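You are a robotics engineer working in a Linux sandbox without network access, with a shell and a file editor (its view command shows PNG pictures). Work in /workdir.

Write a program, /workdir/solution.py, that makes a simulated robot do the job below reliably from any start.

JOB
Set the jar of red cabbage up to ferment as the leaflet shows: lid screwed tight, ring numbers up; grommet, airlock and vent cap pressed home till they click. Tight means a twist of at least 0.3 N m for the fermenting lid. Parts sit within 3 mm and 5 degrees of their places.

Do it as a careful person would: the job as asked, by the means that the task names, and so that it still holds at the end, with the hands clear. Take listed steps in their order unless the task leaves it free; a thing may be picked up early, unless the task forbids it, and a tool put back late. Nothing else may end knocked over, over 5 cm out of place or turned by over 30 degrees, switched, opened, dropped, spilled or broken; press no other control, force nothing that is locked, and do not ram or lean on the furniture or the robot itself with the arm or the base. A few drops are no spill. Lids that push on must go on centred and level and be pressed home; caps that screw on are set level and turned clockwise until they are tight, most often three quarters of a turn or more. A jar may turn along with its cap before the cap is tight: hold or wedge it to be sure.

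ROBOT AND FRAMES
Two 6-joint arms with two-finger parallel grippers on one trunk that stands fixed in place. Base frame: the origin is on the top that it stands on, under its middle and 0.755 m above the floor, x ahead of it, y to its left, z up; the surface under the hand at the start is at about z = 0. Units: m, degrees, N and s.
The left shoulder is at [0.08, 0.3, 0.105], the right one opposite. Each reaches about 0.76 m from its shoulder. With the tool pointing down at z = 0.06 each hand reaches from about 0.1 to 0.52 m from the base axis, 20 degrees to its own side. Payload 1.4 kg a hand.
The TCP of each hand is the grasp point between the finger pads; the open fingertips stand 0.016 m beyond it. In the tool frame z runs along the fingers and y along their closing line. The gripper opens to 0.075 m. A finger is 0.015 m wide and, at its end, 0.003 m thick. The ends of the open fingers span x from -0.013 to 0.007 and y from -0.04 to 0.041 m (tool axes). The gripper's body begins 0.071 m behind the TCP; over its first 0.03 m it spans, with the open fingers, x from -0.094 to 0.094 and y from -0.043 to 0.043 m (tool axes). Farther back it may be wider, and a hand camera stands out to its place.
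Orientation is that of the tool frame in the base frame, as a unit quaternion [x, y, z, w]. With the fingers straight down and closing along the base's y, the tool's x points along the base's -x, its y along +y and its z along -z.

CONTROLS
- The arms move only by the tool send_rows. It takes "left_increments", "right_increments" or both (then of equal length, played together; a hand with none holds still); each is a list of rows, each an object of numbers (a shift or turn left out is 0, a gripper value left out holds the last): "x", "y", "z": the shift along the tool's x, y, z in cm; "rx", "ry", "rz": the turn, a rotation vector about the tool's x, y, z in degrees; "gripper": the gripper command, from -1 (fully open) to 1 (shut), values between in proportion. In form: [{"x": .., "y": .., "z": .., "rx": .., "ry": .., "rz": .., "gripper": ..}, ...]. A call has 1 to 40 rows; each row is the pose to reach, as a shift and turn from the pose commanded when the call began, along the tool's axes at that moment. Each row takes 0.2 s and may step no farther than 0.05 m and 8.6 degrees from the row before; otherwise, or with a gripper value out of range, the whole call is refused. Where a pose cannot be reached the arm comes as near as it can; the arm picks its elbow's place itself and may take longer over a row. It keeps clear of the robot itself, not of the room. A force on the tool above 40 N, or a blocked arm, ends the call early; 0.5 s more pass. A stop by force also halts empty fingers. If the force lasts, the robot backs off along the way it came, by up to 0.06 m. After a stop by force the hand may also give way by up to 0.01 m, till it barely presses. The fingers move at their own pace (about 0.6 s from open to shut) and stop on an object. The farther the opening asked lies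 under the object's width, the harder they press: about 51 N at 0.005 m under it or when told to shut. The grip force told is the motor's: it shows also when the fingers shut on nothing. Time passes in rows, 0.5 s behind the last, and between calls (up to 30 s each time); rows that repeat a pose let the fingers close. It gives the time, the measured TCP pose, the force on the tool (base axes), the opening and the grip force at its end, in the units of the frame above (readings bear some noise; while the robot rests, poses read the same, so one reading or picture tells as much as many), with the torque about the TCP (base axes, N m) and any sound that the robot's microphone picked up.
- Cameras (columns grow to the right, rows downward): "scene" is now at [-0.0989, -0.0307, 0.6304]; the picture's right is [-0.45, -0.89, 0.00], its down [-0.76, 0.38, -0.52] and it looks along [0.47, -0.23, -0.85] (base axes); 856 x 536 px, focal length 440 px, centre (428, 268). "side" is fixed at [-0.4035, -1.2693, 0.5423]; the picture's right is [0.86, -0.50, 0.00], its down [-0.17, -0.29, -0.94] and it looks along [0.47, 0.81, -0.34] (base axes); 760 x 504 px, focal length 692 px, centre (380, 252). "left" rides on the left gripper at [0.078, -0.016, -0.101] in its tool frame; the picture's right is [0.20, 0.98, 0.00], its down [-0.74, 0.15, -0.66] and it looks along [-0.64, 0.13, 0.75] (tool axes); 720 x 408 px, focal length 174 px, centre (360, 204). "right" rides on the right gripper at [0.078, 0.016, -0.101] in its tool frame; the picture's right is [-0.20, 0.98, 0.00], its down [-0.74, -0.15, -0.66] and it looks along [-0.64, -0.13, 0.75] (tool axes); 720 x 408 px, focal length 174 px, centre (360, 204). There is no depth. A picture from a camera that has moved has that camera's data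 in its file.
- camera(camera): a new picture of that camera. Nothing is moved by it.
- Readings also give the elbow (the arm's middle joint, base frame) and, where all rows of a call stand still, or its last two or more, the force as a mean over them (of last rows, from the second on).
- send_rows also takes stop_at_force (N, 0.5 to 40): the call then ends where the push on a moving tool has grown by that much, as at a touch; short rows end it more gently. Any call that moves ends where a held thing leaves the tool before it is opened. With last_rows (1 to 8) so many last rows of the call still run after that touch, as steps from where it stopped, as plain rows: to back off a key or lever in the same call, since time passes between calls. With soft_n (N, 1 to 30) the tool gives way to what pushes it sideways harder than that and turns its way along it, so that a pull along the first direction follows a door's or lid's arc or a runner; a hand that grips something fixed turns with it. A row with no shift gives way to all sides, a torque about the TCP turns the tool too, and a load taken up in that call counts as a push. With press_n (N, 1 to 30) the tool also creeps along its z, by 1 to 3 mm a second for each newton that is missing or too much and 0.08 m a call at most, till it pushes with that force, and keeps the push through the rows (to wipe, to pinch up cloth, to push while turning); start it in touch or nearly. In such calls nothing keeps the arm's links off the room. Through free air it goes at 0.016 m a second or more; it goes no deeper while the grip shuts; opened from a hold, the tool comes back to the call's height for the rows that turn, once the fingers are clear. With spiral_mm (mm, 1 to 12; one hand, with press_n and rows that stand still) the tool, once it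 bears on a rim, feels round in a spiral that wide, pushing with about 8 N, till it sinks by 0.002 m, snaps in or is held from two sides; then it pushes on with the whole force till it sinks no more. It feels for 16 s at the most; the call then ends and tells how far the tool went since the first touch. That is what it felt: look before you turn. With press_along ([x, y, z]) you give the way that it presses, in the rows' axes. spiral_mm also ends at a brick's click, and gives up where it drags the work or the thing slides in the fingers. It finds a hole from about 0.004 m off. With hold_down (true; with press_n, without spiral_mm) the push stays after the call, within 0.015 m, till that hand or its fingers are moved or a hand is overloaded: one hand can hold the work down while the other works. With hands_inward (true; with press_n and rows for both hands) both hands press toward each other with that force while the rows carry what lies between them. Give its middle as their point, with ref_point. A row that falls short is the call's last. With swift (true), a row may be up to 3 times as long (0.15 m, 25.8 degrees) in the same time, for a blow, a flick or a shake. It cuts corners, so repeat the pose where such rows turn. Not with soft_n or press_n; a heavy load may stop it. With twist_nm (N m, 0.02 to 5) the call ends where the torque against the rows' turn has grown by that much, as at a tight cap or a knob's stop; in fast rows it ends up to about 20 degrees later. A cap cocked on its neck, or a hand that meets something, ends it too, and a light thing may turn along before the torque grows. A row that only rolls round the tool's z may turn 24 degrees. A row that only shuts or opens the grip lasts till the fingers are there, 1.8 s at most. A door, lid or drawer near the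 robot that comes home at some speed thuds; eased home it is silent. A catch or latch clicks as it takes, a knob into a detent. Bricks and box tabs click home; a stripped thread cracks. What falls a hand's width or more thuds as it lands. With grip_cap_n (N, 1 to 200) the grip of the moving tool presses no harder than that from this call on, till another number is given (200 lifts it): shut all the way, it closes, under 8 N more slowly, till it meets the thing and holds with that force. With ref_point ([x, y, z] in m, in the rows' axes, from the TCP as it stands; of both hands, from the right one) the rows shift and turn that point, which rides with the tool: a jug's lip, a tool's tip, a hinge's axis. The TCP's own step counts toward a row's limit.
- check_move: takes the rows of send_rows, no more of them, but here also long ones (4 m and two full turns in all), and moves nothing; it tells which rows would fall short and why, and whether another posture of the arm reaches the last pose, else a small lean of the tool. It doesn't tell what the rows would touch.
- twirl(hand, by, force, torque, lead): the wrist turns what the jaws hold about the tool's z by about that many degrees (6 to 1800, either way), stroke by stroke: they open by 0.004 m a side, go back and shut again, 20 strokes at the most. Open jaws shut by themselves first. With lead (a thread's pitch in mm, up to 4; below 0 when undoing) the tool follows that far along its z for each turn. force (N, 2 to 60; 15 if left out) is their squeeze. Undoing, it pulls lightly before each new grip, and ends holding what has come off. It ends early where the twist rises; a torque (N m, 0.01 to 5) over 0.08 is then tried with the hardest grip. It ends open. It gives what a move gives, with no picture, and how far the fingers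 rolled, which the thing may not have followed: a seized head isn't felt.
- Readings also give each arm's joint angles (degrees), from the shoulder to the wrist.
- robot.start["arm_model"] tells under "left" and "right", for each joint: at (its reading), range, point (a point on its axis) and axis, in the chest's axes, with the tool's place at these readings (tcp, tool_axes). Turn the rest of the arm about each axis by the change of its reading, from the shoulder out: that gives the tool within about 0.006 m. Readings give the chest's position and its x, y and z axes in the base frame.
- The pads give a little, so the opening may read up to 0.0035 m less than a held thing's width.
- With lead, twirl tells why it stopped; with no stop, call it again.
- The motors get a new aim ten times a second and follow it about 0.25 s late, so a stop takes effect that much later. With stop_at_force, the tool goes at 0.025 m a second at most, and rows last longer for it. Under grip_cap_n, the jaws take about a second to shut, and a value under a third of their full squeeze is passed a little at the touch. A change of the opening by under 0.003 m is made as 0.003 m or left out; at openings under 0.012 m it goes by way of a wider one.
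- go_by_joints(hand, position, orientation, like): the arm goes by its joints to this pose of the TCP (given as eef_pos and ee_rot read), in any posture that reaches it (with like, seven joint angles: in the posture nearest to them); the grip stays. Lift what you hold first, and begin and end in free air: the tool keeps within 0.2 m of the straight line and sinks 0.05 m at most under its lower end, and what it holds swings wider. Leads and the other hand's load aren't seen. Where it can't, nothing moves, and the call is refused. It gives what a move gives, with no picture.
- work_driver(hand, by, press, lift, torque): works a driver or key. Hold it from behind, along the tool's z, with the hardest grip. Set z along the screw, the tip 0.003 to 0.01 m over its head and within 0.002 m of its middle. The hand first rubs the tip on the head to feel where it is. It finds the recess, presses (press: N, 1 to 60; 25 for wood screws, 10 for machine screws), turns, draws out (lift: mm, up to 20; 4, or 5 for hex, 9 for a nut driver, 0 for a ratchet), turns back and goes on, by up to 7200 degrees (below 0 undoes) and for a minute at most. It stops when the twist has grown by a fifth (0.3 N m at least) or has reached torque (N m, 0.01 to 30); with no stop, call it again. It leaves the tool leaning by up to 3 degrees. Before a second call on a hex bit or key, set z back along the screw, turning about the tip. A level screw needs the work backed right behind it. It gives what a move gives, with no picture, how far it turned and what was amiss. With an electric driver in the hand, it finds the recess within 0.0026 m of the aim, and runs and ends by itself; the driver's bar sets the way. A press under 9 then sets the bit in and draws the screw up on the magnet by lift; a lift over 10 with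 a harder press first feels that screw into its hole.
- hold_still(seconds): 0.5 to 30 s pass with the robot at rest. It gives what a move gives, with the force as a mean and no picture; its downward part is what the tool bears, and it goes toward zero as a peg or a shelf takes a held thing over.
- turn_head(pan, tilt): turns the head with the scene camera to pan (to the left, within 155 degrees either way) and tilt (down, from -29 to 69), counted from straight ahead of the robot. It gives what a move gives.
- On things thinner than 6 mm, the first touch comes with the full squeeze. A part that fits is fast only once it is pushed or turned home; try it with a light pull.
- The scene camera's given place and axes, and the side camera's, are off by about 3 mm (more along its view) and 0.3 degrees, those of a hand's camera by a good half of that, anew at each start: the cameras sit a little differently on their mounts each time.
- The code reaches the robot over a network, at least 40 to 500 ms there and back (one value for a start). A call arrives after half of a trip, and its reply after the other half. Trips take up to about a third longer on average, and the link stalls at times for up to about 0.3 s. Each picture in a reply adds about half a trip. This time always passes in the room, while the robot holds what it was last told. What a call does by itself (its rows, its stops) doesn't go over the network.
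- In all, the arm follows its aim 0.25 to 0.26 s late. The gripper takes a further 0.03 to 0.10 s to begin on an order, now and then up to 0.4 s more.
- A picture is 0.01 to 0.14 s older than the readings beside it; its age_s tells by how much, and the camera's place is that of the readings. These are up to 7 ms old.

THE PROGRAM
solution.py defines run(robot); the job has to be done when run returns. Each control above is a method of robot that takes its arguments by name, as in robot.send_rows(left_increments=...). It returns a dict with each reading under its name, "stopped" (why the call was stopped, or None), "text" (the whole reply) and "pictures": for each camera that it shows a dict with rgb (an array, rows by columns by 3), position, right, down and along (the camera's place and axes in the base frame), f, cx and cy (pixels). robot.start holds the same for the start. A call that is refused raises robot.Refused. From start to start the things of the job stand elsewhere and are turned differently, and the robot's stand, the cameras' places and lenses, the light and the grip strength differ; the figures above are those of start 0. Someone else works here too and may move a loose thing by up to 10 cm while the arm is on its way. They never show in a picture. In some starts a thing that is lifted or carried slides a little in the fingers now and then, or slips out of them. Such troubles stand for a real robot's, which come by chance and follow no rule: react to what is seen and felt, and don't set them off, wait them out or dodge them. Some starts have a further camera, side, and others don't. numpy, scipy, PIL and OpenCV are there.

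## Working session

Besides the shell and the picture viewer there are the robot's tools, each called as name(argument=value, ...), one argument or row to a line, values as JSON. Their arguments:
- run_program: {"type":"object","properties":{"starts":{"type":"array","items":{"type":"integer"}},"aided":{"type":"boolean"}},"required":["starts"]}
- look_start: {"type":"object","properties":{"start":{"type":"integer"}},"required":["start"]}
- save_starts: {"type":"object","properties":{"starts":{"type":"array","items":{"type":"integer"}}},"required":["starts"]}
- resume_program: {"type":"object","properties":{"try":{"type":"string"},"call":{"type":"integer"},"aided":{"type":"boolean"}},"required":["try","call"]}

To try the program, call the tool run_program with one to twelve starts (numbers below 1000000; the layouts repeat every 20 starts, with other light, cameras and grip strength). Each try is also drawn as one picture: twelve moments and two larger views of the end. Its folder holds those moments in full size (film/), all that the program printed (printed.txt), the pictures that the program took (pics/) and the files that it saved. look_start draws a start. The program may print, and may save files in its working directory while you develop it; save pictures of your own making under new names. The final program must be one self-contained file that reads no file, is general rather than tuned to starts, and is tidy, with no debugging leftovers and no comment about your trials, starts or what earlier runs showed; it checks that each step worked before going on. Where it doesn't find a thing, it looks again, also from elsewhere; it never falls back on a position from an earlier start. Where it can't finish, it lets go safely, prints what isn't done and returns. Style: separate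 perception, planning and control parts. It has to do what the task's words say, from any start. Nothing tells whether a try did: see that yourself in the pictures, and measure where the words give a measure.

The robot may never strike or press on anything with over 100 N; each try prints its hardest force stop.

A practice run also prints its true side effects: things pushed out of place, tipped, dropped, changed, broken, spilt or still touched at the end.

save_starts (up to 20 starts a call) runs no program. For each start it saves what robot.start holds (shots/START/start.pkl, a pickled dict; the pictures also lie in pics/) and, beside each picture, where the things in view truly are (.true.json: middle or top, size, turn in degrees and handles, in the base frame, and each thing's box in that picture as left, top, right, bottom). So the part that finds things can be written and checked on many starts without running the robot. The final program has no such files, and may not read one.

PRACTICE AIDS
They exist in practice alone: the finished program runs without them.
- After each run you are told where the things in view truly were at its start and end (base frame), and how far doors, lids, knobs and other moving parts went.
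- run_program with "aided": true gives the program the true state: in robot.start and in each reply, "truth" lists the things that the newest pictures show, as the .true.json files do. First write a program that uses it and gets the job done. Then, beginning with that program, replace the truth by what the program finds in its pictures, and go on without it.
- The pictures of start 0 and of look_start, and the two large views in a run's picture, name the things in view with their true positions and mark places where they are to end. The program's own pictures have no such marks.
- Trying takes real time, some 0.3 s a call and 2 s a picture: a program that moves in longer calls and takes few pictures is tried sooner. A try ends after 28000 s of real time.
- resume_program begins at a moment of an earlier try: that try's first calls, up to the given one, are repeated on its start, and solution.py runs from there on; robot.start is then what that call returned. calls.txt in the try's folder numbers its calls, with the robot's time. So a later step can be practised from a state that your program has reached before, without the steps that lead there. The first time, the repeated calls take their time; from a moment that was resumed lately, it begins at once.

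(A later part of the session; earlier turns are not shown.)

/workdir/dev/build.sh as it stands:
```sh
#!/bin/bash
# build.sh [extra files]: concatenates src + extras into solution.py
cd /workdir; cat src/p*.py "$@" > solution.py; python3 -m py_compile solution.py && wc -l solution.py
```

```bash
cd /workdir; export OMP_NUM_THREADS=1 OPENBLAS_NUM_THREADS=1; cat dev/t84.py; cat dev/t85.py; ls runs | tail -40; cat dev/hooks.py
```

```text
"""truth trace of parts: t84.py RUN part,part"""
import sys,pickle,numpy as np
def recs(run):
    f=open(f'/workdir/runs/{run}/log.pkl','rb')
    while True:
        try: yield pickle.load(f)
        except EOFError: return
for run in sys.argv[2:]:
    last=None; print('---',run)
    for n,r in enumerate(recs(run)):
        t=r['truth']; b=np.r_[t['fermenting board']['centre'][:2],0]
        now=[(tuple(np.round((np.array(t[k]['centre'])-b)*1000).astype(int).tolist()),t[k]['yaw']) for p in sys.argv[1].split(',') for k in t if k.endswith(p)]
        key=[x[0] for x in now]
        if key!=last and now[0][0][2]>100 : print(n,r['tag'],r['cam'],'t=%.0f'%r['last']['clock'],now)
        last=key
"""shift of the jar's contents during the lid step"""
import sys,pickle,numpy as np,glob,re
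def recs(run):
    f=open(f'{run}/log.pkl','rb')
    while True:
        try: yield pickle.load(f)
        except Exception: return
for run in sorted(sum((glob.glob('/workdir/runs/%s_*'%p) for p in sys.argv[1:]),[])):
    rows=[]
    for r in recs(run):
        t=r['truth']; b=np.r_[t['fermenting board']['centre'][:2],0]
        try: rows.append((r['tag'],*[np.round((np.array(t[k]['centre'])-b)*1000) for k in('press plate','stoneware weight','jar of red cabbage','fermenting lid')]))
        except KeyError: pass
    L=[x for x in rows if x[0]=='fermenting lid']
    if not L or rows[-1][4][2]>147 or rows[-1][4][2]<140: continue
    rel=lambda x:(x[1]+x[2])[:2]/2-x[3][:2]
    ent=next(x for x in L if 140<x[4][2]<155); txt=open(run+'/log.txt').read(); sec=txt.split('== fermenting lid')[1].split('\n== ')[0]
    print(run.split('/')[-1],'before',rel(L[0]),'entered',rel(ent)-rel(L[0]),'screwed',rel(L[-1])-rel(ent),'later',rel(rows[-1])-rel(L[-1]),'final',rows[-1][1][:2],rows[-1][2][:2],'lowered',sec.count('lowered'),re.findall(r'lowered.*',sec)[-1][8:60])
029_start105
029_start107
029_start111
029_start113
029_start69
029_start86
029_start92
029_start96
030_start107
031_start107
031_start114
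031_start115
031_start118
031_start119
031_start120
031_start121
031_start122
031_start124
031_start126
031_start128
031_start130
032_start107
033_start124
034_start115
035_start128
036_start120
037_start122
038_start122
039_start140
039_start141
039_start142
039_start143
039_start144
039_start145
039_start146
039_start147
039_start148
039_start149
039_start150
039_start151


# ---- dev hooks
import pickle as _pk, time as _time
np.set_printoptions(linewidth=200,precision=2,suppress=True)
_LOG=[]; _TRUTH={}; _txt=open('log.txt','w'); _G={'calls':0,'tag':'survey','rows':[],'n':0}
def say(*a): print(*a,file=_txt,flush=True)
_call=Rig.call
def _c(self,control,**k):
    _G['calls']+=1
    r=_call(self,control,**k)
    if 'clock' in r: _G['moved']=_G['calls']
    for t in r.get('truth',[]) or []: _TRUTH[t['name']]=dict(t,at=_G['calls'])
    if r.get('stopped'): say('STOPPED',r['stopped'])
    for key in r:
        if key not in self.robot.start and key not in('pictures',) and 'mean force' not in key and 'joints allow' not in key and key not in('taken','stops so far'): say('  key',key,r[key])
    for w in ('click','thud','crack','sound'):
        if w in r.get('text',''): say('  SOUND',[l for l in r['text'].split('\n') if w in l]); break
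    return r
Rig.call=_c
_look=Rig.look
_pf=open('log.pkl','wb')
def _l(self,camera,things=(),picture=None):
    p=picture or self.picture(camera)
    v=_look(self,camera,things,p)
    p=dict(p); p['rgb']=cv2.imencode('.png',p['rgb'],[cv2.IMWRITE_PNG_COMPRESSION,1])[1]
    v.n=len(_LOG); _LOG.append(1)
    _pk.dump(dict(tag=_G['tag'],cam=camera,pic=p,last={k:x for k,x in self.readings.items() if k not in('pictures','text','truth')},truth=dict(_TRUTH),T=v.T,cov=v.cov,fit=v.fit,base=self.sight.base,
        gain=np.median(self.sight.gains[camera],0) if self.sight.gains[camera] else 1,states={k:m.state.copy() for k,m in self.sight.models.items()},blocks=[(b.corners,b.planes) for b in v.blocks]),_pf); _pf.flush()
    if v.fit<0.6: say('  pic',v.n,camera,'fit %.2f'%v.fit)
    return v
Rig.look=_l
def begin(room):
    _G['room']=room; st=room.rig.robot.start
    _pk.dump({k:v for k,v in st.items() if k!='pictures'},open('start.pkl','wb'))
    for t in st.get('truth',[]) or []: _TRUTH[t['name']]=dict(t,at=0)
def _key(r): return '%.1f_%.4f_%.4f'%(r['clock'],r['left_eef_pos'][0],r['right_eef_pos'][0])
def save_state():
    room=_G['room']; rig=room.rig; st=rig.robot.start
    d=dict(start={k:st[k] for k in('arm_model','chest position')},pictures={c:st['pictures'][c] for c in SIDES},base=rig.sight.base,gains=rig.sight.gains,
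        models={k:{a:getattr(m,a) for a in('state','cov','seen_at') if hasattr(m,a)} for k,m in rig.sight.models.items()},
        hands={k:{a:getattr(h,a) for a in('aim','bias','way','load','lost')} for k,h in rig.hands.items()},calls=_G.get('moved',0),truth=_TRUTH,
        loose={p.name:(s.T,s.cov) for p,s in room.loose.items()},placed={p.name:(s.T,s.cov) for p,s in room.placed.items()})
    _pk.dump(d,open('state_%s.pkl'%_key(rig.readings),'wb'))
_prepare=prepare
def prepare(robot):
    if robot.start['clock']<1: return _prepare(robot)
    import glob
    num=lambda k: np.array([float(x) for x in k.split('_')])*(.002,1,1)
    f=min(glob.glob('/workdir/runs/*/state_*.pkl'),key=lambda f: norm(num(f.split('state_')[1][:-4])-num(_key(robot.start))))
    mid=globals().get('MID_STEP')
    if mid:
        here=robot.camera(camera='scene')['truth']
        run_=max(glob.glob('/workdir/runs/%s'%mid),key=lambda r: sum(t['name']==u['name'] and norm(np.subtract(t['centre'],u['centre']))<.003 for t in here for u in _pk.load(open(r+'/start.pkl','rb'))['truth']))
        f=max((f for f in glob.glob(run_+'/state_*.pkl') if float(f.split('state_')[1].split('_')[0])<robot.start['clock']),key=lambda f: float(f.split('state_')[1].split('_')[0]))
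    say('resumed',_key(robot.start),f); d=_pk.load(open(f,'rb'))
    robot.start.update(d['start']); robot.start['pictures']=d['pictures']; rig=Rig(robot); S=rig.sight; S.base,S.gains=d['base'],d['gains']
    S.models={l.name:ArmModel(S.arms[l.name],S.base,l.told) for l in S.lenses.values()}; S.models['scene']=HeadModel(S.base)
    for k,x in d['models'].items(): S.models[k].__dict__.update(x)
    for k,x in d['hands'].items(): rig.hands[k].__dict__.update(x)
    room=Room(rig); P={p.name:p for p in(*PARTS,JAR)}; _G['calls']=d['calls']; _TRUTH.update(d['truth'])
    room.loose,room.placed=({P[n]:Sighting(P[n],*x) for n,x in d[k].items()} for k in('loose','placed'))
    rig.clicks=room.clicks_due=sum(s.finish=='click' and s.part in room.placed for s in LEAFLET)
    begin(room)
    if mid:
        part=next(s.part for s in LEAFLET if s.part not in room.placed); room.handled.add(part); room.loose.pop(part,None)
        for h in rig.hands.values(): h.aim,h.way,h.load,h.lost=h.q+h.bias,np.zeros(6),np.zeros(6),True
        room.empty_hands()
    return room
def mark(step):
    _G['tag']=step.part.name; _G['rows']=[]; _G['n']=LEAFLET.index(step)+1; save_state()
    say('==',step.part.name,'t=%.0f'%_G['room'].rig.readings['clock'],'resume at',_G.get('moved',0),'cpu %.0f'%_time.process_time())
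def in_tool(tool,goal):
    d=difference(tool,goal); return np.r_[goal[:3,:3].T@d[:3]/MM,goal[:3,:3].T@d[3:]/DEG]
def tell(s):
    out='%s q%.2f (m%.2f s%.2f sh%.1f) at %s tilt %.1f'%(s.part.name.split()[-1],s.quality,s.match,s.sharp,s.shown,np.round(s.place/MM,1),angle_between(s.axis,UP)/DEG)
    t=_TRUTH.get({'jar':'jar of red cabbage'}.get(s.part.name,s.part.name)); b=_TRUTH.get('fermenting board')
    if t and b and s.part is not JAR: out+=' | true %s tilt %s%s'%(np.round((np.array(t['centre'])-np.r_[b['centre'][:2],0])/MM),t['tilt'],'' if t['at']>=_G['calls']-2 else ' (old)')
    return out
def _crop(v,ss,size=230):
    c=v.project(ss[0].place[None])[0]; r=max(ss[0].part.shape.reach*1.45,.028)*v.focal/v.depth(ss[0].place)*max(1,norm(ss[0].place-v.eye)/v.depth(ss[0].place))**.7
    sc=size/2/r; up=unit(v.project(ss[0].place[None]+UP*1e-3)[0]-c); R=np.array([[-up[1],up[0]],[-up[0],-up[1]]])*sc
    M=np.c_[R,size/2-R@c]
    im=cv2.warpAffine((np.clip(v.image/255,0,1)**.75*255).astype(np.uint8),M,(size,size),flags=cv2.INTER_CUBIC)
    for q,col in zip(ss,[(255,0,255)]+[(0,255,255)]*9):
        P=q.part.shape.outline(q.T,v.eye)[0]; ok=v.sees(P,[o.solid for o in ss if o is not q])
        for p in v.project(P[ok])@M[:,:2].T+M[:,2]: cv2.circle(im,(int(p[0]*16),int(p[1]*16)),11,col,-1,cv2.LINE_AA,4)
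    return im
_ff=open('fits.pkl','wb')
def note(label,ss,expected=None):
    vs={}
    for s in ss:
        for e in getattr(s,'edges',[]): vs.setdefault(e.view.n,e.view)
    say(' ',label,'c%d'%_G['calls'],'pics',list(vs),tell(ss[0]),*(['moved',in_tool(ss[0].seen@turn(Z,0),expected)[:5]] if expected is not None else []))
    if ss[1:]: say('      ',*['%s s%.2f sh%.1f'%(s.part.name.split()[-1],s.sharp,s.shown)+(str(np.round(s.place/MM,1)) if s.part is PLATE else '') for s in ss[1:]],'cam',np.round(difference(ss[0].seen,ss[0].T)[:3]/MM,1))
    _pk.dump(dict(label=label,tag=_G['tag'],parts=[(s.part.name,s.T,s.quality) for s in ss],views={n:v.T for n,v in vs.items()}),_ff); _ff.flush()
    for n,v in list(vs.items())[:1 if label=='look' else 2]:
        im=_crop(v,ss); cv2.putText(im,'%s %d'%(label,n),(3,14),0,.45,(255,255,0),1); _G['rows'].append(im)
    ims=_G['rows'][-30:]; ims=ims+[np.zeros_like(ims[0])]*(-len(ims)%6) if ims else []
    if ims: cv2.imwrite('ov%d.jpg'%_G['n'],np.vstack([np.hstack(ims[i:i+6]) for i in range(0,len(ims),6)])[...,::-1])
def truly(part):
    t=_TRUTH.get(part.name); b=_TRUTH.get('fermenting board')
    return 'true %s tilt %s%s'%(np.round((np.array(t['centre'])-np.r_[b['centre'][:2],0])/MM),t['tilt'],'' if t['at']>=_G['calls']-2 else ' (old)') if t and b else ''
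def finish():
    room=_G.get('room')
    if room:
        room.rig.picture('scene'); say('== end t=%.0f cpu %.0f calls %d'%(room.rig.readings['clock'],_time.process_time(),_G['calls']))
        for st in LEAFLET: say('  FINAL',st.part.name,truly(st.part))
_run=run
def run(robot):
    try: _run(robot)
    except Exception as e:
        import traceback; say(traceback.format_exc()); print('CRASH',repr(e)[:80])
```

```bash
cd /workdir; cat src/p1_things.py src/p1_z_parts.py
```

```text
# ======================================================================================
# Models: the board and what is fixed to it
# ======================================================================================

BOARD_HALF = np.array([120, 310]) * MM
BOARD_TOP = 12 * MM
BOARD_COLOUR = np.array([110.0, 122.0, 106.0])
JAR_RIM = 136 * MM
WORK_AREA = np.array([330, 640]) * MM
LEAFLET_FACE = np.array([(266.8, -140, 3.3), (266.8, 280.4, 3.3), (418.1, 280.4, 265.6), (418.1, -140, 265.6)]) * MM

BOARD = Block.box((-120, 120), (-310, 310), (-10, 12))
HOLDER = Block.box((-56, 56), (-56, 56), (0, 38))
CABBAGE = Block.box((-44, 44), (-44, 44), (12, 86))
GLASS = Block.drum(0, 0, 50, (80, 138))
SOCKETS = [Block.drum(50, -120, 17, (0, 32)), Block.drum(-69, -201, 15, (0, 20))]
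BACKDROP = [Block.box((258, 700), (-900, 900), (0, 130)), Block.box((300, 700), (-900, 900), (0, 450))]
SCREENS = [BOARD.grown(-2 * MM), Block(np.r_[LEAFLET_FACE, LEAFLET_FACE + (0.1, 0, 0)])]


def ground(points, inset=0.0):
    """The height of board or table under some points."""
    inside = (BOARD_HALF - np.abs(points[..., :2])).min(-1) - inset
    return BOARD_TOP * np.clip(inside / (1.5 * MM), 0, 1)


def board_edges(eye):
    """Lines (from, to, side on which it is darker) that can be seen from the eye whatever the
    stage of the job: the outlines of board, holder and leaflet."""
    lines = []
    for k, sign in zip(*grid((X, Y), (-1, 1))):
        out, run = np.eye(3)[k] * sign, np.eye(3)[1 - k]
        if eye @ out > BOARD_HALF[k]:
            middle, dark = out * (BOARD_HALF[k] - 0.4 * MM) + 11.2 * MM * UP, out - UP
        else:
            middle = out * (BOARD_HALF[k] - 2.4 * MM) + 10 * MM * UP
            dark = unit(np.cross(eye - middle, run))
            dark *= np.sign(dark @ out)
            middle += 2 * MM * dark
        lines.append((middle - run * BOARD_HALF[1 - k], middle + run * BOARD_HALF[1 - k], dark))
        if eye @ out > 70 * MM:
            middle = (55.6 * out + 36.6 * UP) * MM
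            lines.append((middle - run * 52 * MM, middle + run * 52 * MM, out - UP))
    for a, b in zip(LEAFLET_FACE, np.roll(LEAFLET_FACE, -1, 0)):
        lines.append((a, b, unit(a + b - 2 * LEAFLET_FACE.mean(0))))
    return lines


# ======================================================================================
# Models: the parts
# ======================================================================================

class Shape:
    """A solid of revolution, given by its section (radius, height in mm; anticlockwise).
    Its frame lies on its axis at half its height, with z toward the end that is to be on top."""

    def __init__(self, section):
        section = np.array(section, float) * MM
        self.radius, self.height = section.max(0)
        self.section = section - (0, self.height / 2)
        self.reach = norm(self.section).max()
        self.normals = unit(np.roll(self.section, -1, 0) - self.section)[:, ::-1] * (1, -1)
        self.cell = 0.25 * MM
        self.filled = np.zeros((int(self.radius / self.cell) + 3, int(self.height / self.cell) + 5), np.uint8)
        cv2.fillPoly(self.filled, [np.round(section[:, ::-1] / self.cell + (2, 0)).astype(np.int32)], 1)
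        self.outlines = {}
        around, k = grid(np.arange(12) * np.pi / 6, np.flatnonzero(section[:, 0] > 0))
        self.corners = self.revolve(self.section[k], around)
        self.spacing = np.clip(self.reach / 11, 1.2 * MM, 3.5 * MM)
        rings = np.concatenate([np.linspace(a, b, int(norm(b - a) / self.spacing) + 1, endpoint=False)
                                for a, b in zip(self.section, np.roll(self.section, -1, 0))])
        self.surface = np.concatenate([self.revolve(ring, circle(ring[0], self.spacing)) for ring in rings])
        radii, heights = np.nonzero(self.filled)
        self.centre_of_mass = UP * ((np.average(heights, weights=radii) - 2) * self.cell - self.height / 2)

    @staticmethod
    def revolve(in_section, around):
        radius, height = np.moveaxis(np.asarray(in_section), -1, 0)
        return np.stack(np.broadcast_arrays(radius * np.cos(around), radius * np.sin(around), height), -1)

    def contains(self, points):
        i = np.minimum(norm(points[..., :2]) / self.cell + 0.5, self.filled.shape[0] - 1).astype(int)
        j = np.clip((points[..., 2] + self.height / 2) / self.cell + 2.5, 0, self.filled.shape[1] - 1).astype(int)
        return self.filled[i, j] > 0

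    def distance(self, points):
        """How far points (in the shape's frame) lie outside the solid."""
        flat = np.stack([norm(points[..., :2]), points[..., 2]], -1)[..., None, :] - self.section
        sides = np.roll(self.section, -1, 0) - self.section
        share = np.clip(dot(flat, sides) / dot(sides, sides), 0, 1)
        return norm(flat - share[..., None] * sides).min(-1) * np.where(self.contains(points), -1, 1)

    def outline(self, T, eye):
        """The edges that show from the eye when the shape has pose T: their points, runs and outward
        directions in the world, and which of them lie against the background."""
        local = apply(inverse(T), [eye])[0]
        key = (round(np.arctan2(local[2], norm(local[:2])) / (2 * DEG)), round(np.log(norm(local)) / 0.15))
        if key not in self.outlines:
            self.outlines[key] = self.trace(self.revolve(
                np.exp(key[1] * 0.15) * np.array([np.cos(key[0] * 2 * DEG), np.sin(key[0] * 2 * DEG)]), 0))
        points, runs, outs, outer = self.outlines[key]
        T = T @ turn(Z, np.arctan2(local[1], local[0]))
        return apply(T, points), runs @ T[:3, :3].T, outs @ T[:3, :3].T, outer

    def trace(self, eye):
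        """Rims and flanks as seen from an eye in the shape's x-z plane."""
        found = []
        for i, (corner, normal) in enumerate(zip(self.section, self.normals)):
            before, after = self.normals[i - 1], self.section[(i + 1) % len(self.section)]
            if corner[0] > 0 and before[0] * normal[1] - before[1] * normal[0] > 0:
                around = circle(corner[0], self.spacing)
                points = self.revolve(corner, around)
                faces = sum(dot(self.revolve(n, around), eye - points) > 0 for n in (before, normal))
                sharp = (faces == 1) | ((faces == 2) & (before @ normal < 0.5))
                found.append([a[sharp] for a in (points, self.revolve((1, 0), around + np.pi / 2),
                                                 self.revolve(unit(before + normal), around), faces == 1)])
            grazing = (normal @ corner - normal[1] * eye[2]) / (normal[0] * eye[0] + 1e-12)
            if normal[0] > 0.05 and abs(grazing) < 1:
                count = max(1, int(norm(after - corner) / self.spacing))
                share, around = grid((np.arange(count) + 0.5) / count, np.arccos(grazing) * np.array([-1, 1]))
                found.append([self.revolve(corner + share[:, None] * (after - corner), around),
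                              self.revolve(unit(after - corner), around), self.revolve(normal, around), share > 0])
        points, runs, outs, rims = (np.concatenate(column) for column in zip(*found))
        rays = unit(eye - points)[:, None] * np.arange(0, 2 * self.reach, 0.8 * MM)[:, None]
        hidden = self.contains((points + 0.6 * MM * outs)[:, None] + rays).any(1)
        outer = rims & ~self.contains((points + 1.5 * MM * outs)[:, None] - rays).any(1)
        return [a[~hidden] for a in (points, runs, outs, outer)]


class Solid:
    """A shape at a pose; it serves wherever a Block does."""

    def __init__(self, shape, T):
        self.shape, self.T = shape, T
        self.corners = apply(T, shape.corners)

    def moved(self, T):
        return Solid(self.shape, T @ self.T)

    def distance(self, points):
        local = apply(inverse(self.T), points)
        distance = norm(local) - self.shape.reach
        near = distance < 30 * MM
        distance[near] = self.shape.distance(local[near])
        return distance

    def hides(self, eye, points):
        eye, points = apply(inverse(self.T), [eye])[0], apply(inverse(self.T), points)
        rays, reach = unit(points - eye), self.shape.reach
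        near = norm(np.cross(rays, eye)) < reach
        lengths = -dot(rays[near], eye)[:, None] + np.arange(-reach, reach, 1 * MM)
        inside = self.shape.contains(eye + rays[near, None] * lengths[..., None])
        near[near] = (inside & (lengths < norm(points[near] - eye)[:, None])).any(1)
        return near


class Colour:
    """A range of colours: middle and spread of log(red/green), log(blue/green) and log(brightness),
    and how the first two drift with the third."""

    def __init__(self, middle, spread, drift):
        self.middle = np.float32(middle)
        self.whiten = np.float32(np.array([(1, 0, 0), (0, 1, 0), (-drift[0], -drift[1], 1)]) / spread)

    @staticmethod
    def of(rgb):
        red, green, blue = np.moveaxis(np.maximum(rgb, 0) + 6, -1, 0)
        return np.log(np.stack([red / green, blue / green, (red + green + blue) / 360], -1))

    def misfit(self, colours):
        return np.square((colours - self.middle) @ self.whiten) @ np.ones(3, np.float32)


GROUNDS = (Colour((-0.09, -0.16, -0.3), (0.022, 0.03, 0.35), (-0.06, 0.11)),
           Colour((0.43, -0.35, -0.95), (0.1, 0.11, 0.4), (-0.2, 0.12)))


class Part:
    """What is known of a part beforehand. `rests` are the tilts of its axis (degrees) at which it can
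    lie still, each with a handicap for being unusual. `waists` are the stretches by which it can be
    carried (width, from and to; in mm). Its weight is in newtons."""

    def __init__(self, name, section, colour, rests, waists, weight=0.1):
        self.name, self.shape, self.colour, self.weight = name, Shape(section), colour, weight
        self.rests = {tilt * DEG: handicap for tilt, handicap in rests.items()}
        self.waists = np.array(waists) * MM


PLATE = Part("press plate", [(0, 0), (35.1, 0), (35.1, 2.6), (6.2, 2.6), (6.2, 42), (0, 42)],
             Colour((-0.41, -0.72, -0.5), (0.065, 0.11, 0.4), (0.08, 0.34)),
             {0: 0, 126: 0.05}, [(12.4, 22, 40)])
WEIGHT = Part("stoneware weight", [(7.1, 0), (33, 0), (33, 12.5), (12.9, 12.5), (12.9, 31), (7.1, 31)],
              Colour((0.115, -0.325, -0.15), (0.03, 0.036, 0.35), (-0.06, 0.14)),
              {0: 0, 90: 0.08, 137: 0.05, 180: 0.08}, [(25.8, 17, 29), (66, 2, 11)], 1.1)
LID = Part("fermenting lid", [(7.2, 16), (41.5, 16), (41.5, 0), (44.9, 0), (44.9, 19), (21.5, 19), (21.5, 37.7),
                              (15.8, 37.7), (15.8, 49), (7.2, 49)],
           Colour((0.04, -0.12, 0.05), (0.027, 0.032, 0.33), (-0.06, 0.11)),
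           {0: 0, 141: 0.05, 180: 0.08}, [(45, 23, 37), (31.6, 39, 48)], 0.35)
RING = Part("day counter ring", [(16.55, 0), (25.9, 0), (25.9, 10), (16.55, 10)],
            Colour((-0.39, 0.35, -0.6), (0.13, 0.11, 0.55), (0.21, -0.12)), {0: 0, 90: 0.12}, [(51.8, 0, 10)])
GROMMET = Part("grommet", [(4.6, 0), (6.2, 0), (6.2, 9.5), (11.6, 9.5), (11.6, 17), (4.6, 17)],
               Colour((0.05, -0.085, -1.6), (0.05, 0.055, 0.38), (-0.04, 0.04)),
               {0: 0, 60: 0.06, 90: 0.03, 180: 0.06}, [(23.2, 9.5, 17), (12.4, 0, 7)])
AIRLOCK = Part("airlock", [(0, 0), (2.3, 0), (3.9, 2.7), (3.9, 14.8), (8.2, 14.8), (8.2, 19.4), (15, 26.2), (15, 77),
                           (14, 77), (14, 30), (0, 30)],
               Colour((-0.04, -0.05, 0.3), (0.03, 0.027, 0.24), (-0.03, 0.06)),
               {90: 0, 180: 0.08}, [(30, 28, 74), (7.8, 2, 9)])
FLOAT = Part("airlock float", [(0, 26.5), (7.4, 26.5), (7.4, 0), (9.8, 0), (9.8, 28), (0, 28)],
             Colour((0.245, -1.25, -0.35), (0.055, 0.25, 0.45), (-0.04, 0.16)), {0: 0, 90: 0.03}, [(19.8, 3, 25)])
CAP = Part("vent cap", [(0, 8), (16.5, 8), (16.5, 0), (19.1, 0), (19.1, 11), (0, 11)],
           Colour((1.0, -0.2, -0.65), (0.22, 0.07, 0.5), (-0.11, 0.14)), {0: 0, 90: 0.12}, [(38.2, 0, 11)])
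PARTS = (PLATE, RING, CAP, FLOAT, WEIGHT, LID, AIRLOCK, GROMMET)
ROLLERS = (GROMMET, AIRLOCK, FLOAT)
JAR = Part("jar", [(38.1, 0), (39.6, 0), (39.6, 2.2), (38.1, 2.2)],
           Colour((0.02, -0.09, 0.15), (0.07, 0.05, 0.3), (0, 0.05)), {}, [])
JAR_WALL = Solid(Shape([(37.5, 0), (54, 0), (54, 30), (41, 38), (40, 52), (37.5, 52)]), pose((0, 0, 111 * MM)))


class Step:
    """How a part is held and where it goes. Lengths are given in mm.

    `width` is the part's where it is gripped, with the fingertips one of the heights `tips` over its
    foot, and `crown` the opening at which both fingertips bear on its top. `entry` and `seat` are the
    heights of its foot over the foot of its base where the two begin to overlap and where it is home.
    `bore` is the radius on which they fit, below zero if the part goes into its base and not over
    it, and `play` the gap between them.
    """

    def __init__(self, part, base, finish, width, tips, crown, leans, squeeze, entry, seat, bore, play):
        self.part, self.base, self.finish = part, base, finish
        self.tips, self.leans, self.squeeze = np.array(tips) * MM, np.array(leans) * DEG, squeeze
        self.width, self.crown, self.entry, self.seat = np.array([width, crown, entry, seat]) * MM
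        self.bore, self.play = bore * MM, play * MM

    def goal(self, base_pose, height):
        """The part's pose with its foot at a height over the foot of its base."""
        return base_pose @ pose((0, 0, height + (self.part.shape.height - self.base.shape.height) / 2))

    def offset(self, base_pose, part_pose):
        """Where the part's foot is, in the axes of its base and from the foot of that."""
        foot = apply(inverse(base_pose) @ part_pose, [(0, 0, -self.part.shape.height / 2)])[0]
        return foot + (0, 0, self.base.shape.height / 2)

    def engaged(self, base_pose, part_pose):
        """Whether the part has gone into its base, or over it."""
        offset = self.offset(base_pose, part_pose)
        depth = self.entry - offset[Z]
        return (3 * MM < depth < self.entry - self.seat + 8 * MM and norm(offset[:2]) < self.play + 4 * MM + 0.2 * depth
                and angle_between(base_pose[:3, Z], part_pose[:3, Z]) < 20 * DEG)


STEEP, MIDDLING, SLOPING = (15, 8, 22, 0, 30), (18, 12, 25, 6, 32), (30, 24, 36, 18, 44)
SIDEWAYS = (75, 65, 85, 55, 95, 110, -75, -65, -85, -55, -95, -110)
LEAFLET = (
    #    part    base     finish   width tips          crown leans             squeeze entry seat  bore   play
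    Step(PLATE,   JAR,     "loose", 12.4, [24],         0,  STEEP,               30, 2.2, -42.5, -35.1, 2.4),
    Step(WEIGHT,  PLATE,   "loose", 25.8, [16],         17, STEEP,               50, 42,  3.2,   7.1,   0.9),
    Step(LID,     JAR,     "screw", 45.0, [22],         20, STEEP,               50, 2.2, -13.6, 41.5,  1.2),
    Step(RING,    LID,     "set",   51.8, [2],          39, MIDDLING,            25, 49,  37.7,  16.5,  0.8),
    Step(GROMMET, LID,     "click", 23.2, [10.5],       13, MIDDLING + SIDEWAYS, 5,  49,  41,    -6.2,  1.0),
    Step(AIRLOCK, GROMMET, "click", 30.0, [42, 54, 32], 26, SIDEWAYS,            50, 17,  2.2,   -3.9,  2.0),
    Step(FLOAT,   AIRLOCK, "drop",  19.8, [16],         0,  SLOPING + SIDEWAYS,  15, 77,  33.5,  -9.9,  3.1),
    Step(CAP,     AIRLOCK, "click", 38.2, [2],          13, SLOPING,             25, 77,  69,    16.5,  1.2),
)
STEP_OF = {step.part: step for step in LEAFLET}


def home(part):
    """The pose at which a part is to end."""
    if part is JAR:
        return pose((0, 0, JAR_RIM))
    return STEP_OF[part].goal(home(STEP_OF[part].base), STEP_OF[part].seat)
```

```bash
cd /workdir; export OMP_NUM_THREADS=1 OPENBLAS_NUM_THREADS=1; python3 dev/t85.py 029 031 039; ls runs/039_start140 | head -30; cat runs/039_start140/printed.txt; ls runs/039_start140/*.json runs/039_start140/*.txt
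```

```text
029_start100 before [ 0.  -0.5] entered [0. 0.] screwed [ 0.  -0.5] later [0. 0.] final [ 0. -1.] [ 0. -1.] lowered 1 None [-0.62 -0.08 -7.2 ] [1.5, 0.7, 0.4]
029_start101 before [0.5 0.5] entered [0. 0.] screwed [0. 0.] later [-0.5 -0.5] final [0. 1.] [0. 1.] lowered 1 None [-0.58  0.57 -6.18] [1.9, 0.7, 1.4]
029_start102 before [-1.  0.] entered [0. 1.] screwed [0. 0.] later [1. 0.] final [0. 1.] [0. 1.] lowered 2 None [ 0.32 -0.56 -6.21] [0.9, -0.6, 0.0]
029_start103 before [-1.  1.] entered [-0.5  0. ] screwed [0. 0.] later [0. 0.] final [-2.  1.] [-1.  1.] lowered 1 None [-0.29 -0.95 -6.63] [-0.3, 0.4, -1.6]
029_start105 before [-0.5  0. ] entered [0. 0.] screwed [ 0. -1.] later [0. 0.] final [ 0. -1.] [-1. -1.] lowered 1 None [-0.37 -0.27 -6.09] [1.7, 0.4, 1.3]
029_start107 before [-1.  0.] entered [ 0.  -0.5] screwed [-0.5  0. ] later [0. 0.] final [-2. -1.] [-1.  0.] lowered 1 None [ 0.35 -0.18 -7.7 ] [0.5, 1.6, 1.4]
029_start111 before [ 0.  -0.5] entered [0. 0.] screwed [0. 0.] later [ 0.  -0.5] final [ 0. -1.] [ 0. -1.] lowered 1 None [ 0.22  0.23 -7.76] [1.2, 0.9, 0.7]
029_start113 before [0. 0.] entered [0.  0.5] screwed [0. 0.] later [0.  0.5] final [0. 1.] [0. 1.] lowered 1 None [-0.49  0.5  -6.5 ] [1.2, -2.6, 2.1]
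029_start69 before [0.5 0. ] entered [-1.  1.] screwed [ 1. -1.] later [0. 0.] final [0. 0.] [1. 0.] lowered 1 None [-0.23  0.34 -7.64] [2.1, -2.5, 1.7]
029_start86 before [-0.5  0.5] entered [-0.5  1.5] screwed [0. 0.] later [0. 0.] final [-1.  2.] [-1.  2.] lowered 1 None [-1.65 -0.66 -7.09] [2.6, -3.5, 5.3]
029_start92 before [ 0.5 -1. ] entered [-1.  -0.5] screwed [1.5 0. ] later [ 0.  -0.5] final [ 1. -2.] [ 1. -2.] lowered 1 None [-0.93  0.46 -6.75] [1.8, -0.6, 1.6]
029_start96 before [0. 0.] entered [0. 1.] screwed [ 0. -1.] later [-0.5  0. ] final [-1.  1.] [0. 1.] lowered 1 None [-0.52 -0.77 -6.89] [3.0, -2.4, 1.2]
031_start114 before [0.5 0. ] entered [0. 0.] screwed [0. 1.] later [-1. -1.] final [-1.  0.] [0. 0.] lowered 1 None [ 0.41  0.09 -6.65] [1.1, -2.0, 1.5]
031_start118 before [-0.5  0. ] entered [-0.5 -0.5] screwed [0.  0.5] later [0.  0.5] final [-1.  1.] [-1.  0.] lowered 1 None [-0.19 -0.62 -7.46] [3.1, -2.3, 2.4]
031_start119 before [-0.5  0. ] entered [0. 1.] screwed [0.5 0. ] later [0.5 0. ] final [0. 2.] [1. 2.] lowered 2 None [-0.88 -0.11 -7.16] [1.4, -2.4, 1.6]
031_start120 before [-0.5 -0.5] entered [-0.5  0. ] screwed [0. 0.] later [0. 0.] final [-1. -1.] [-1.  0.] lowered 1 None [ 0.19 -0.57 -5.26] [2.3, 1.7, 1.1]
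031_start121 before [ 0.5 -0.5] entered [0. 0.] screwed [0. 0.] later [0. 0.] final [ 0. -1.] [1. 0.] lowered 1 None [-0.51 -0.72 -7.07] [2.1, 0.6, 1.0]
031_start122 before [0. 0.] entered [-0.5 -0.5] screwed [0.5 0.5] later [0. 0.] final [0. 0.] [0. 0.] lowered 1 None [-2.05  0.31 -8.26] [2.5, -2.9, 1.7]
031_start126 before [0. 0.] entered [-0.5  0.5] screwed [0.5 0. ] later [-1.  0.] final [-1.  2.] [-1.  1.] lowered 1 None [-1.49  0.58 -5.56] [1.0, -0.9, 1.4]
031_start130 before [0. 0.] entered [0. 0.] screwed [-1.  0.] later [0. 0.] final [-1.  0.] [-1.  0.] lowered 1 None [-0.78 -1.31 -6.18] [0.6, -2.7, 3.0]
039_start140 before [-0.5 -0.5] entered [-1.  -0.5] screwed [-0.5  0. ] later [-0.5  0. ] final [-3. -1.] [-2. -1.] lowered 1 None [-1.96  0.24 -6.4 ] [1.3, 1.0, 1.5]
039_start141 before [-0.5  0. ] entered [-1. -1.] screwed [-1.  0.] later [1. 0.] final [-1. -1.] [-2. -1.] lowered 1 None [ 0.56 -0.25 -8.31] [2.2, 2.2, 1.9]
039_start142 before [ 0.  -0.5] entered [-0.5  1. ] screwed [ 0.5 -1. ] later [0. 0.] final [0. 0.] [ 0. -1.] lowered 1 None [-1.64  0.35 -7.62] [2.5, -3.0, 0.9]
039_start143 before [0.  0.5] entered [0. 0.] screwed [1. 1.] later [-1. -1.] final [0. 0.] [0. 1.] lowered 1 None [-0.2   0.24 -7.66] [3.2, 1.8, 2.4]
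039_start144 before [-0.5  0. ] entered [0. 0.] screwed [0.5 0. ] later [0. 0.] final [0. 0.] [0. 0.] lowered 1 None [ 0.19  0.67 -6.68] [2.6, -2.3, 2.6]
039_start145 before [0. 1.] entered [ 1.  -0.5] screwed [-1.   0.5] later [0.5 0. ] final [0. 1.] [1. 1.] lowered 1 None [-0.66 -0.37 -4.82] [2.6, 0.9, 1.8]
039_start146 before [0. 0.] entered [-1.  1.] screwed [0. 0.] later [0. 0.] final [-1.  1.] [-1.  1.] lowered 1 None [-0.5  -1.18 -7.43] [2.0, -3.2, 3.3]
039_start147 before [-0.5  0.5] entered [0. 0.] screwed [-0.5  0.5] later [0. 0.] final [-1.  1.] [-1.  1.] lowered 1 None [-0.57 -1.04 -6.41] [1.5, 2.7, 1.7]
039_start148 before [-0.5 -0.5] entered [0.5 1. ] screwed [-1.  1.] later [ 0.  -0.5] final [-1.  1.] [-1.  1.] lowered 1 None [-1.57 -0.02 -6.34] [1.0, -0.2, 1.7]
039_start149 before [0.  0.5] entered [0.  0.5] screwed [ 1.  -0.5] later [0.  0.5] final [1. 1.] [1. 1.] lowered 1 None [-0.8   1.08 -3.66] [1.6, -0.2, 0.7]
039_start150 before [0.5 0. ] entered [0. 0.] screwed [1. 0.] later [0. 0.] final [1. 0.] [2. 0.] lowered 1 None [-0.74  0.23 -7.13] [0.6, -1.9, 0.7]
039_start151 before [0.  0.5] entered [0. 0.] screwed [-1.  0.] later [0. 0.] final [-1.  1.] [-1.  0.] lowered 1 None [-0.79 -1.44 -5.79] [1.0, 1.9, 2.7]
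calls.txt
film
film.png
fits.pkl
log.pkl
log.txt
ov1.jpg
ov2.jpg
ov3.jpg
ov4.jpg
ov5.jpg
ov6.jpg
ov7.jpg
ov8.jpg
pics
printed.txt
solution.py
start.pkl
state_112.6_0.1778_0.2951.pkl
state_171.3_0.3115_0.2995.pkl
state_326.0_0.2180_0.2994.pkl
state_35.6_0.2484_0.2494.pkl
state_387.1_0.2734_0.2828.pkl
state_486.1_0.2941_0.2977.pkl
state_556.3_0.3695_0.2987.pkl
state_623.9_0.2584_0.2990.pkl
runs/039_start140/calls.txt
runs/039_start140/log.txt
runs/039_start140/printed.txtls: cannot access 'runs/039_start140/*.json': No such file or directory
```

```bash
cd /workdir; diff -rq src dev/src_038; dev/build.sh dev/hooks.py
```

```text
3100 solution.py
```

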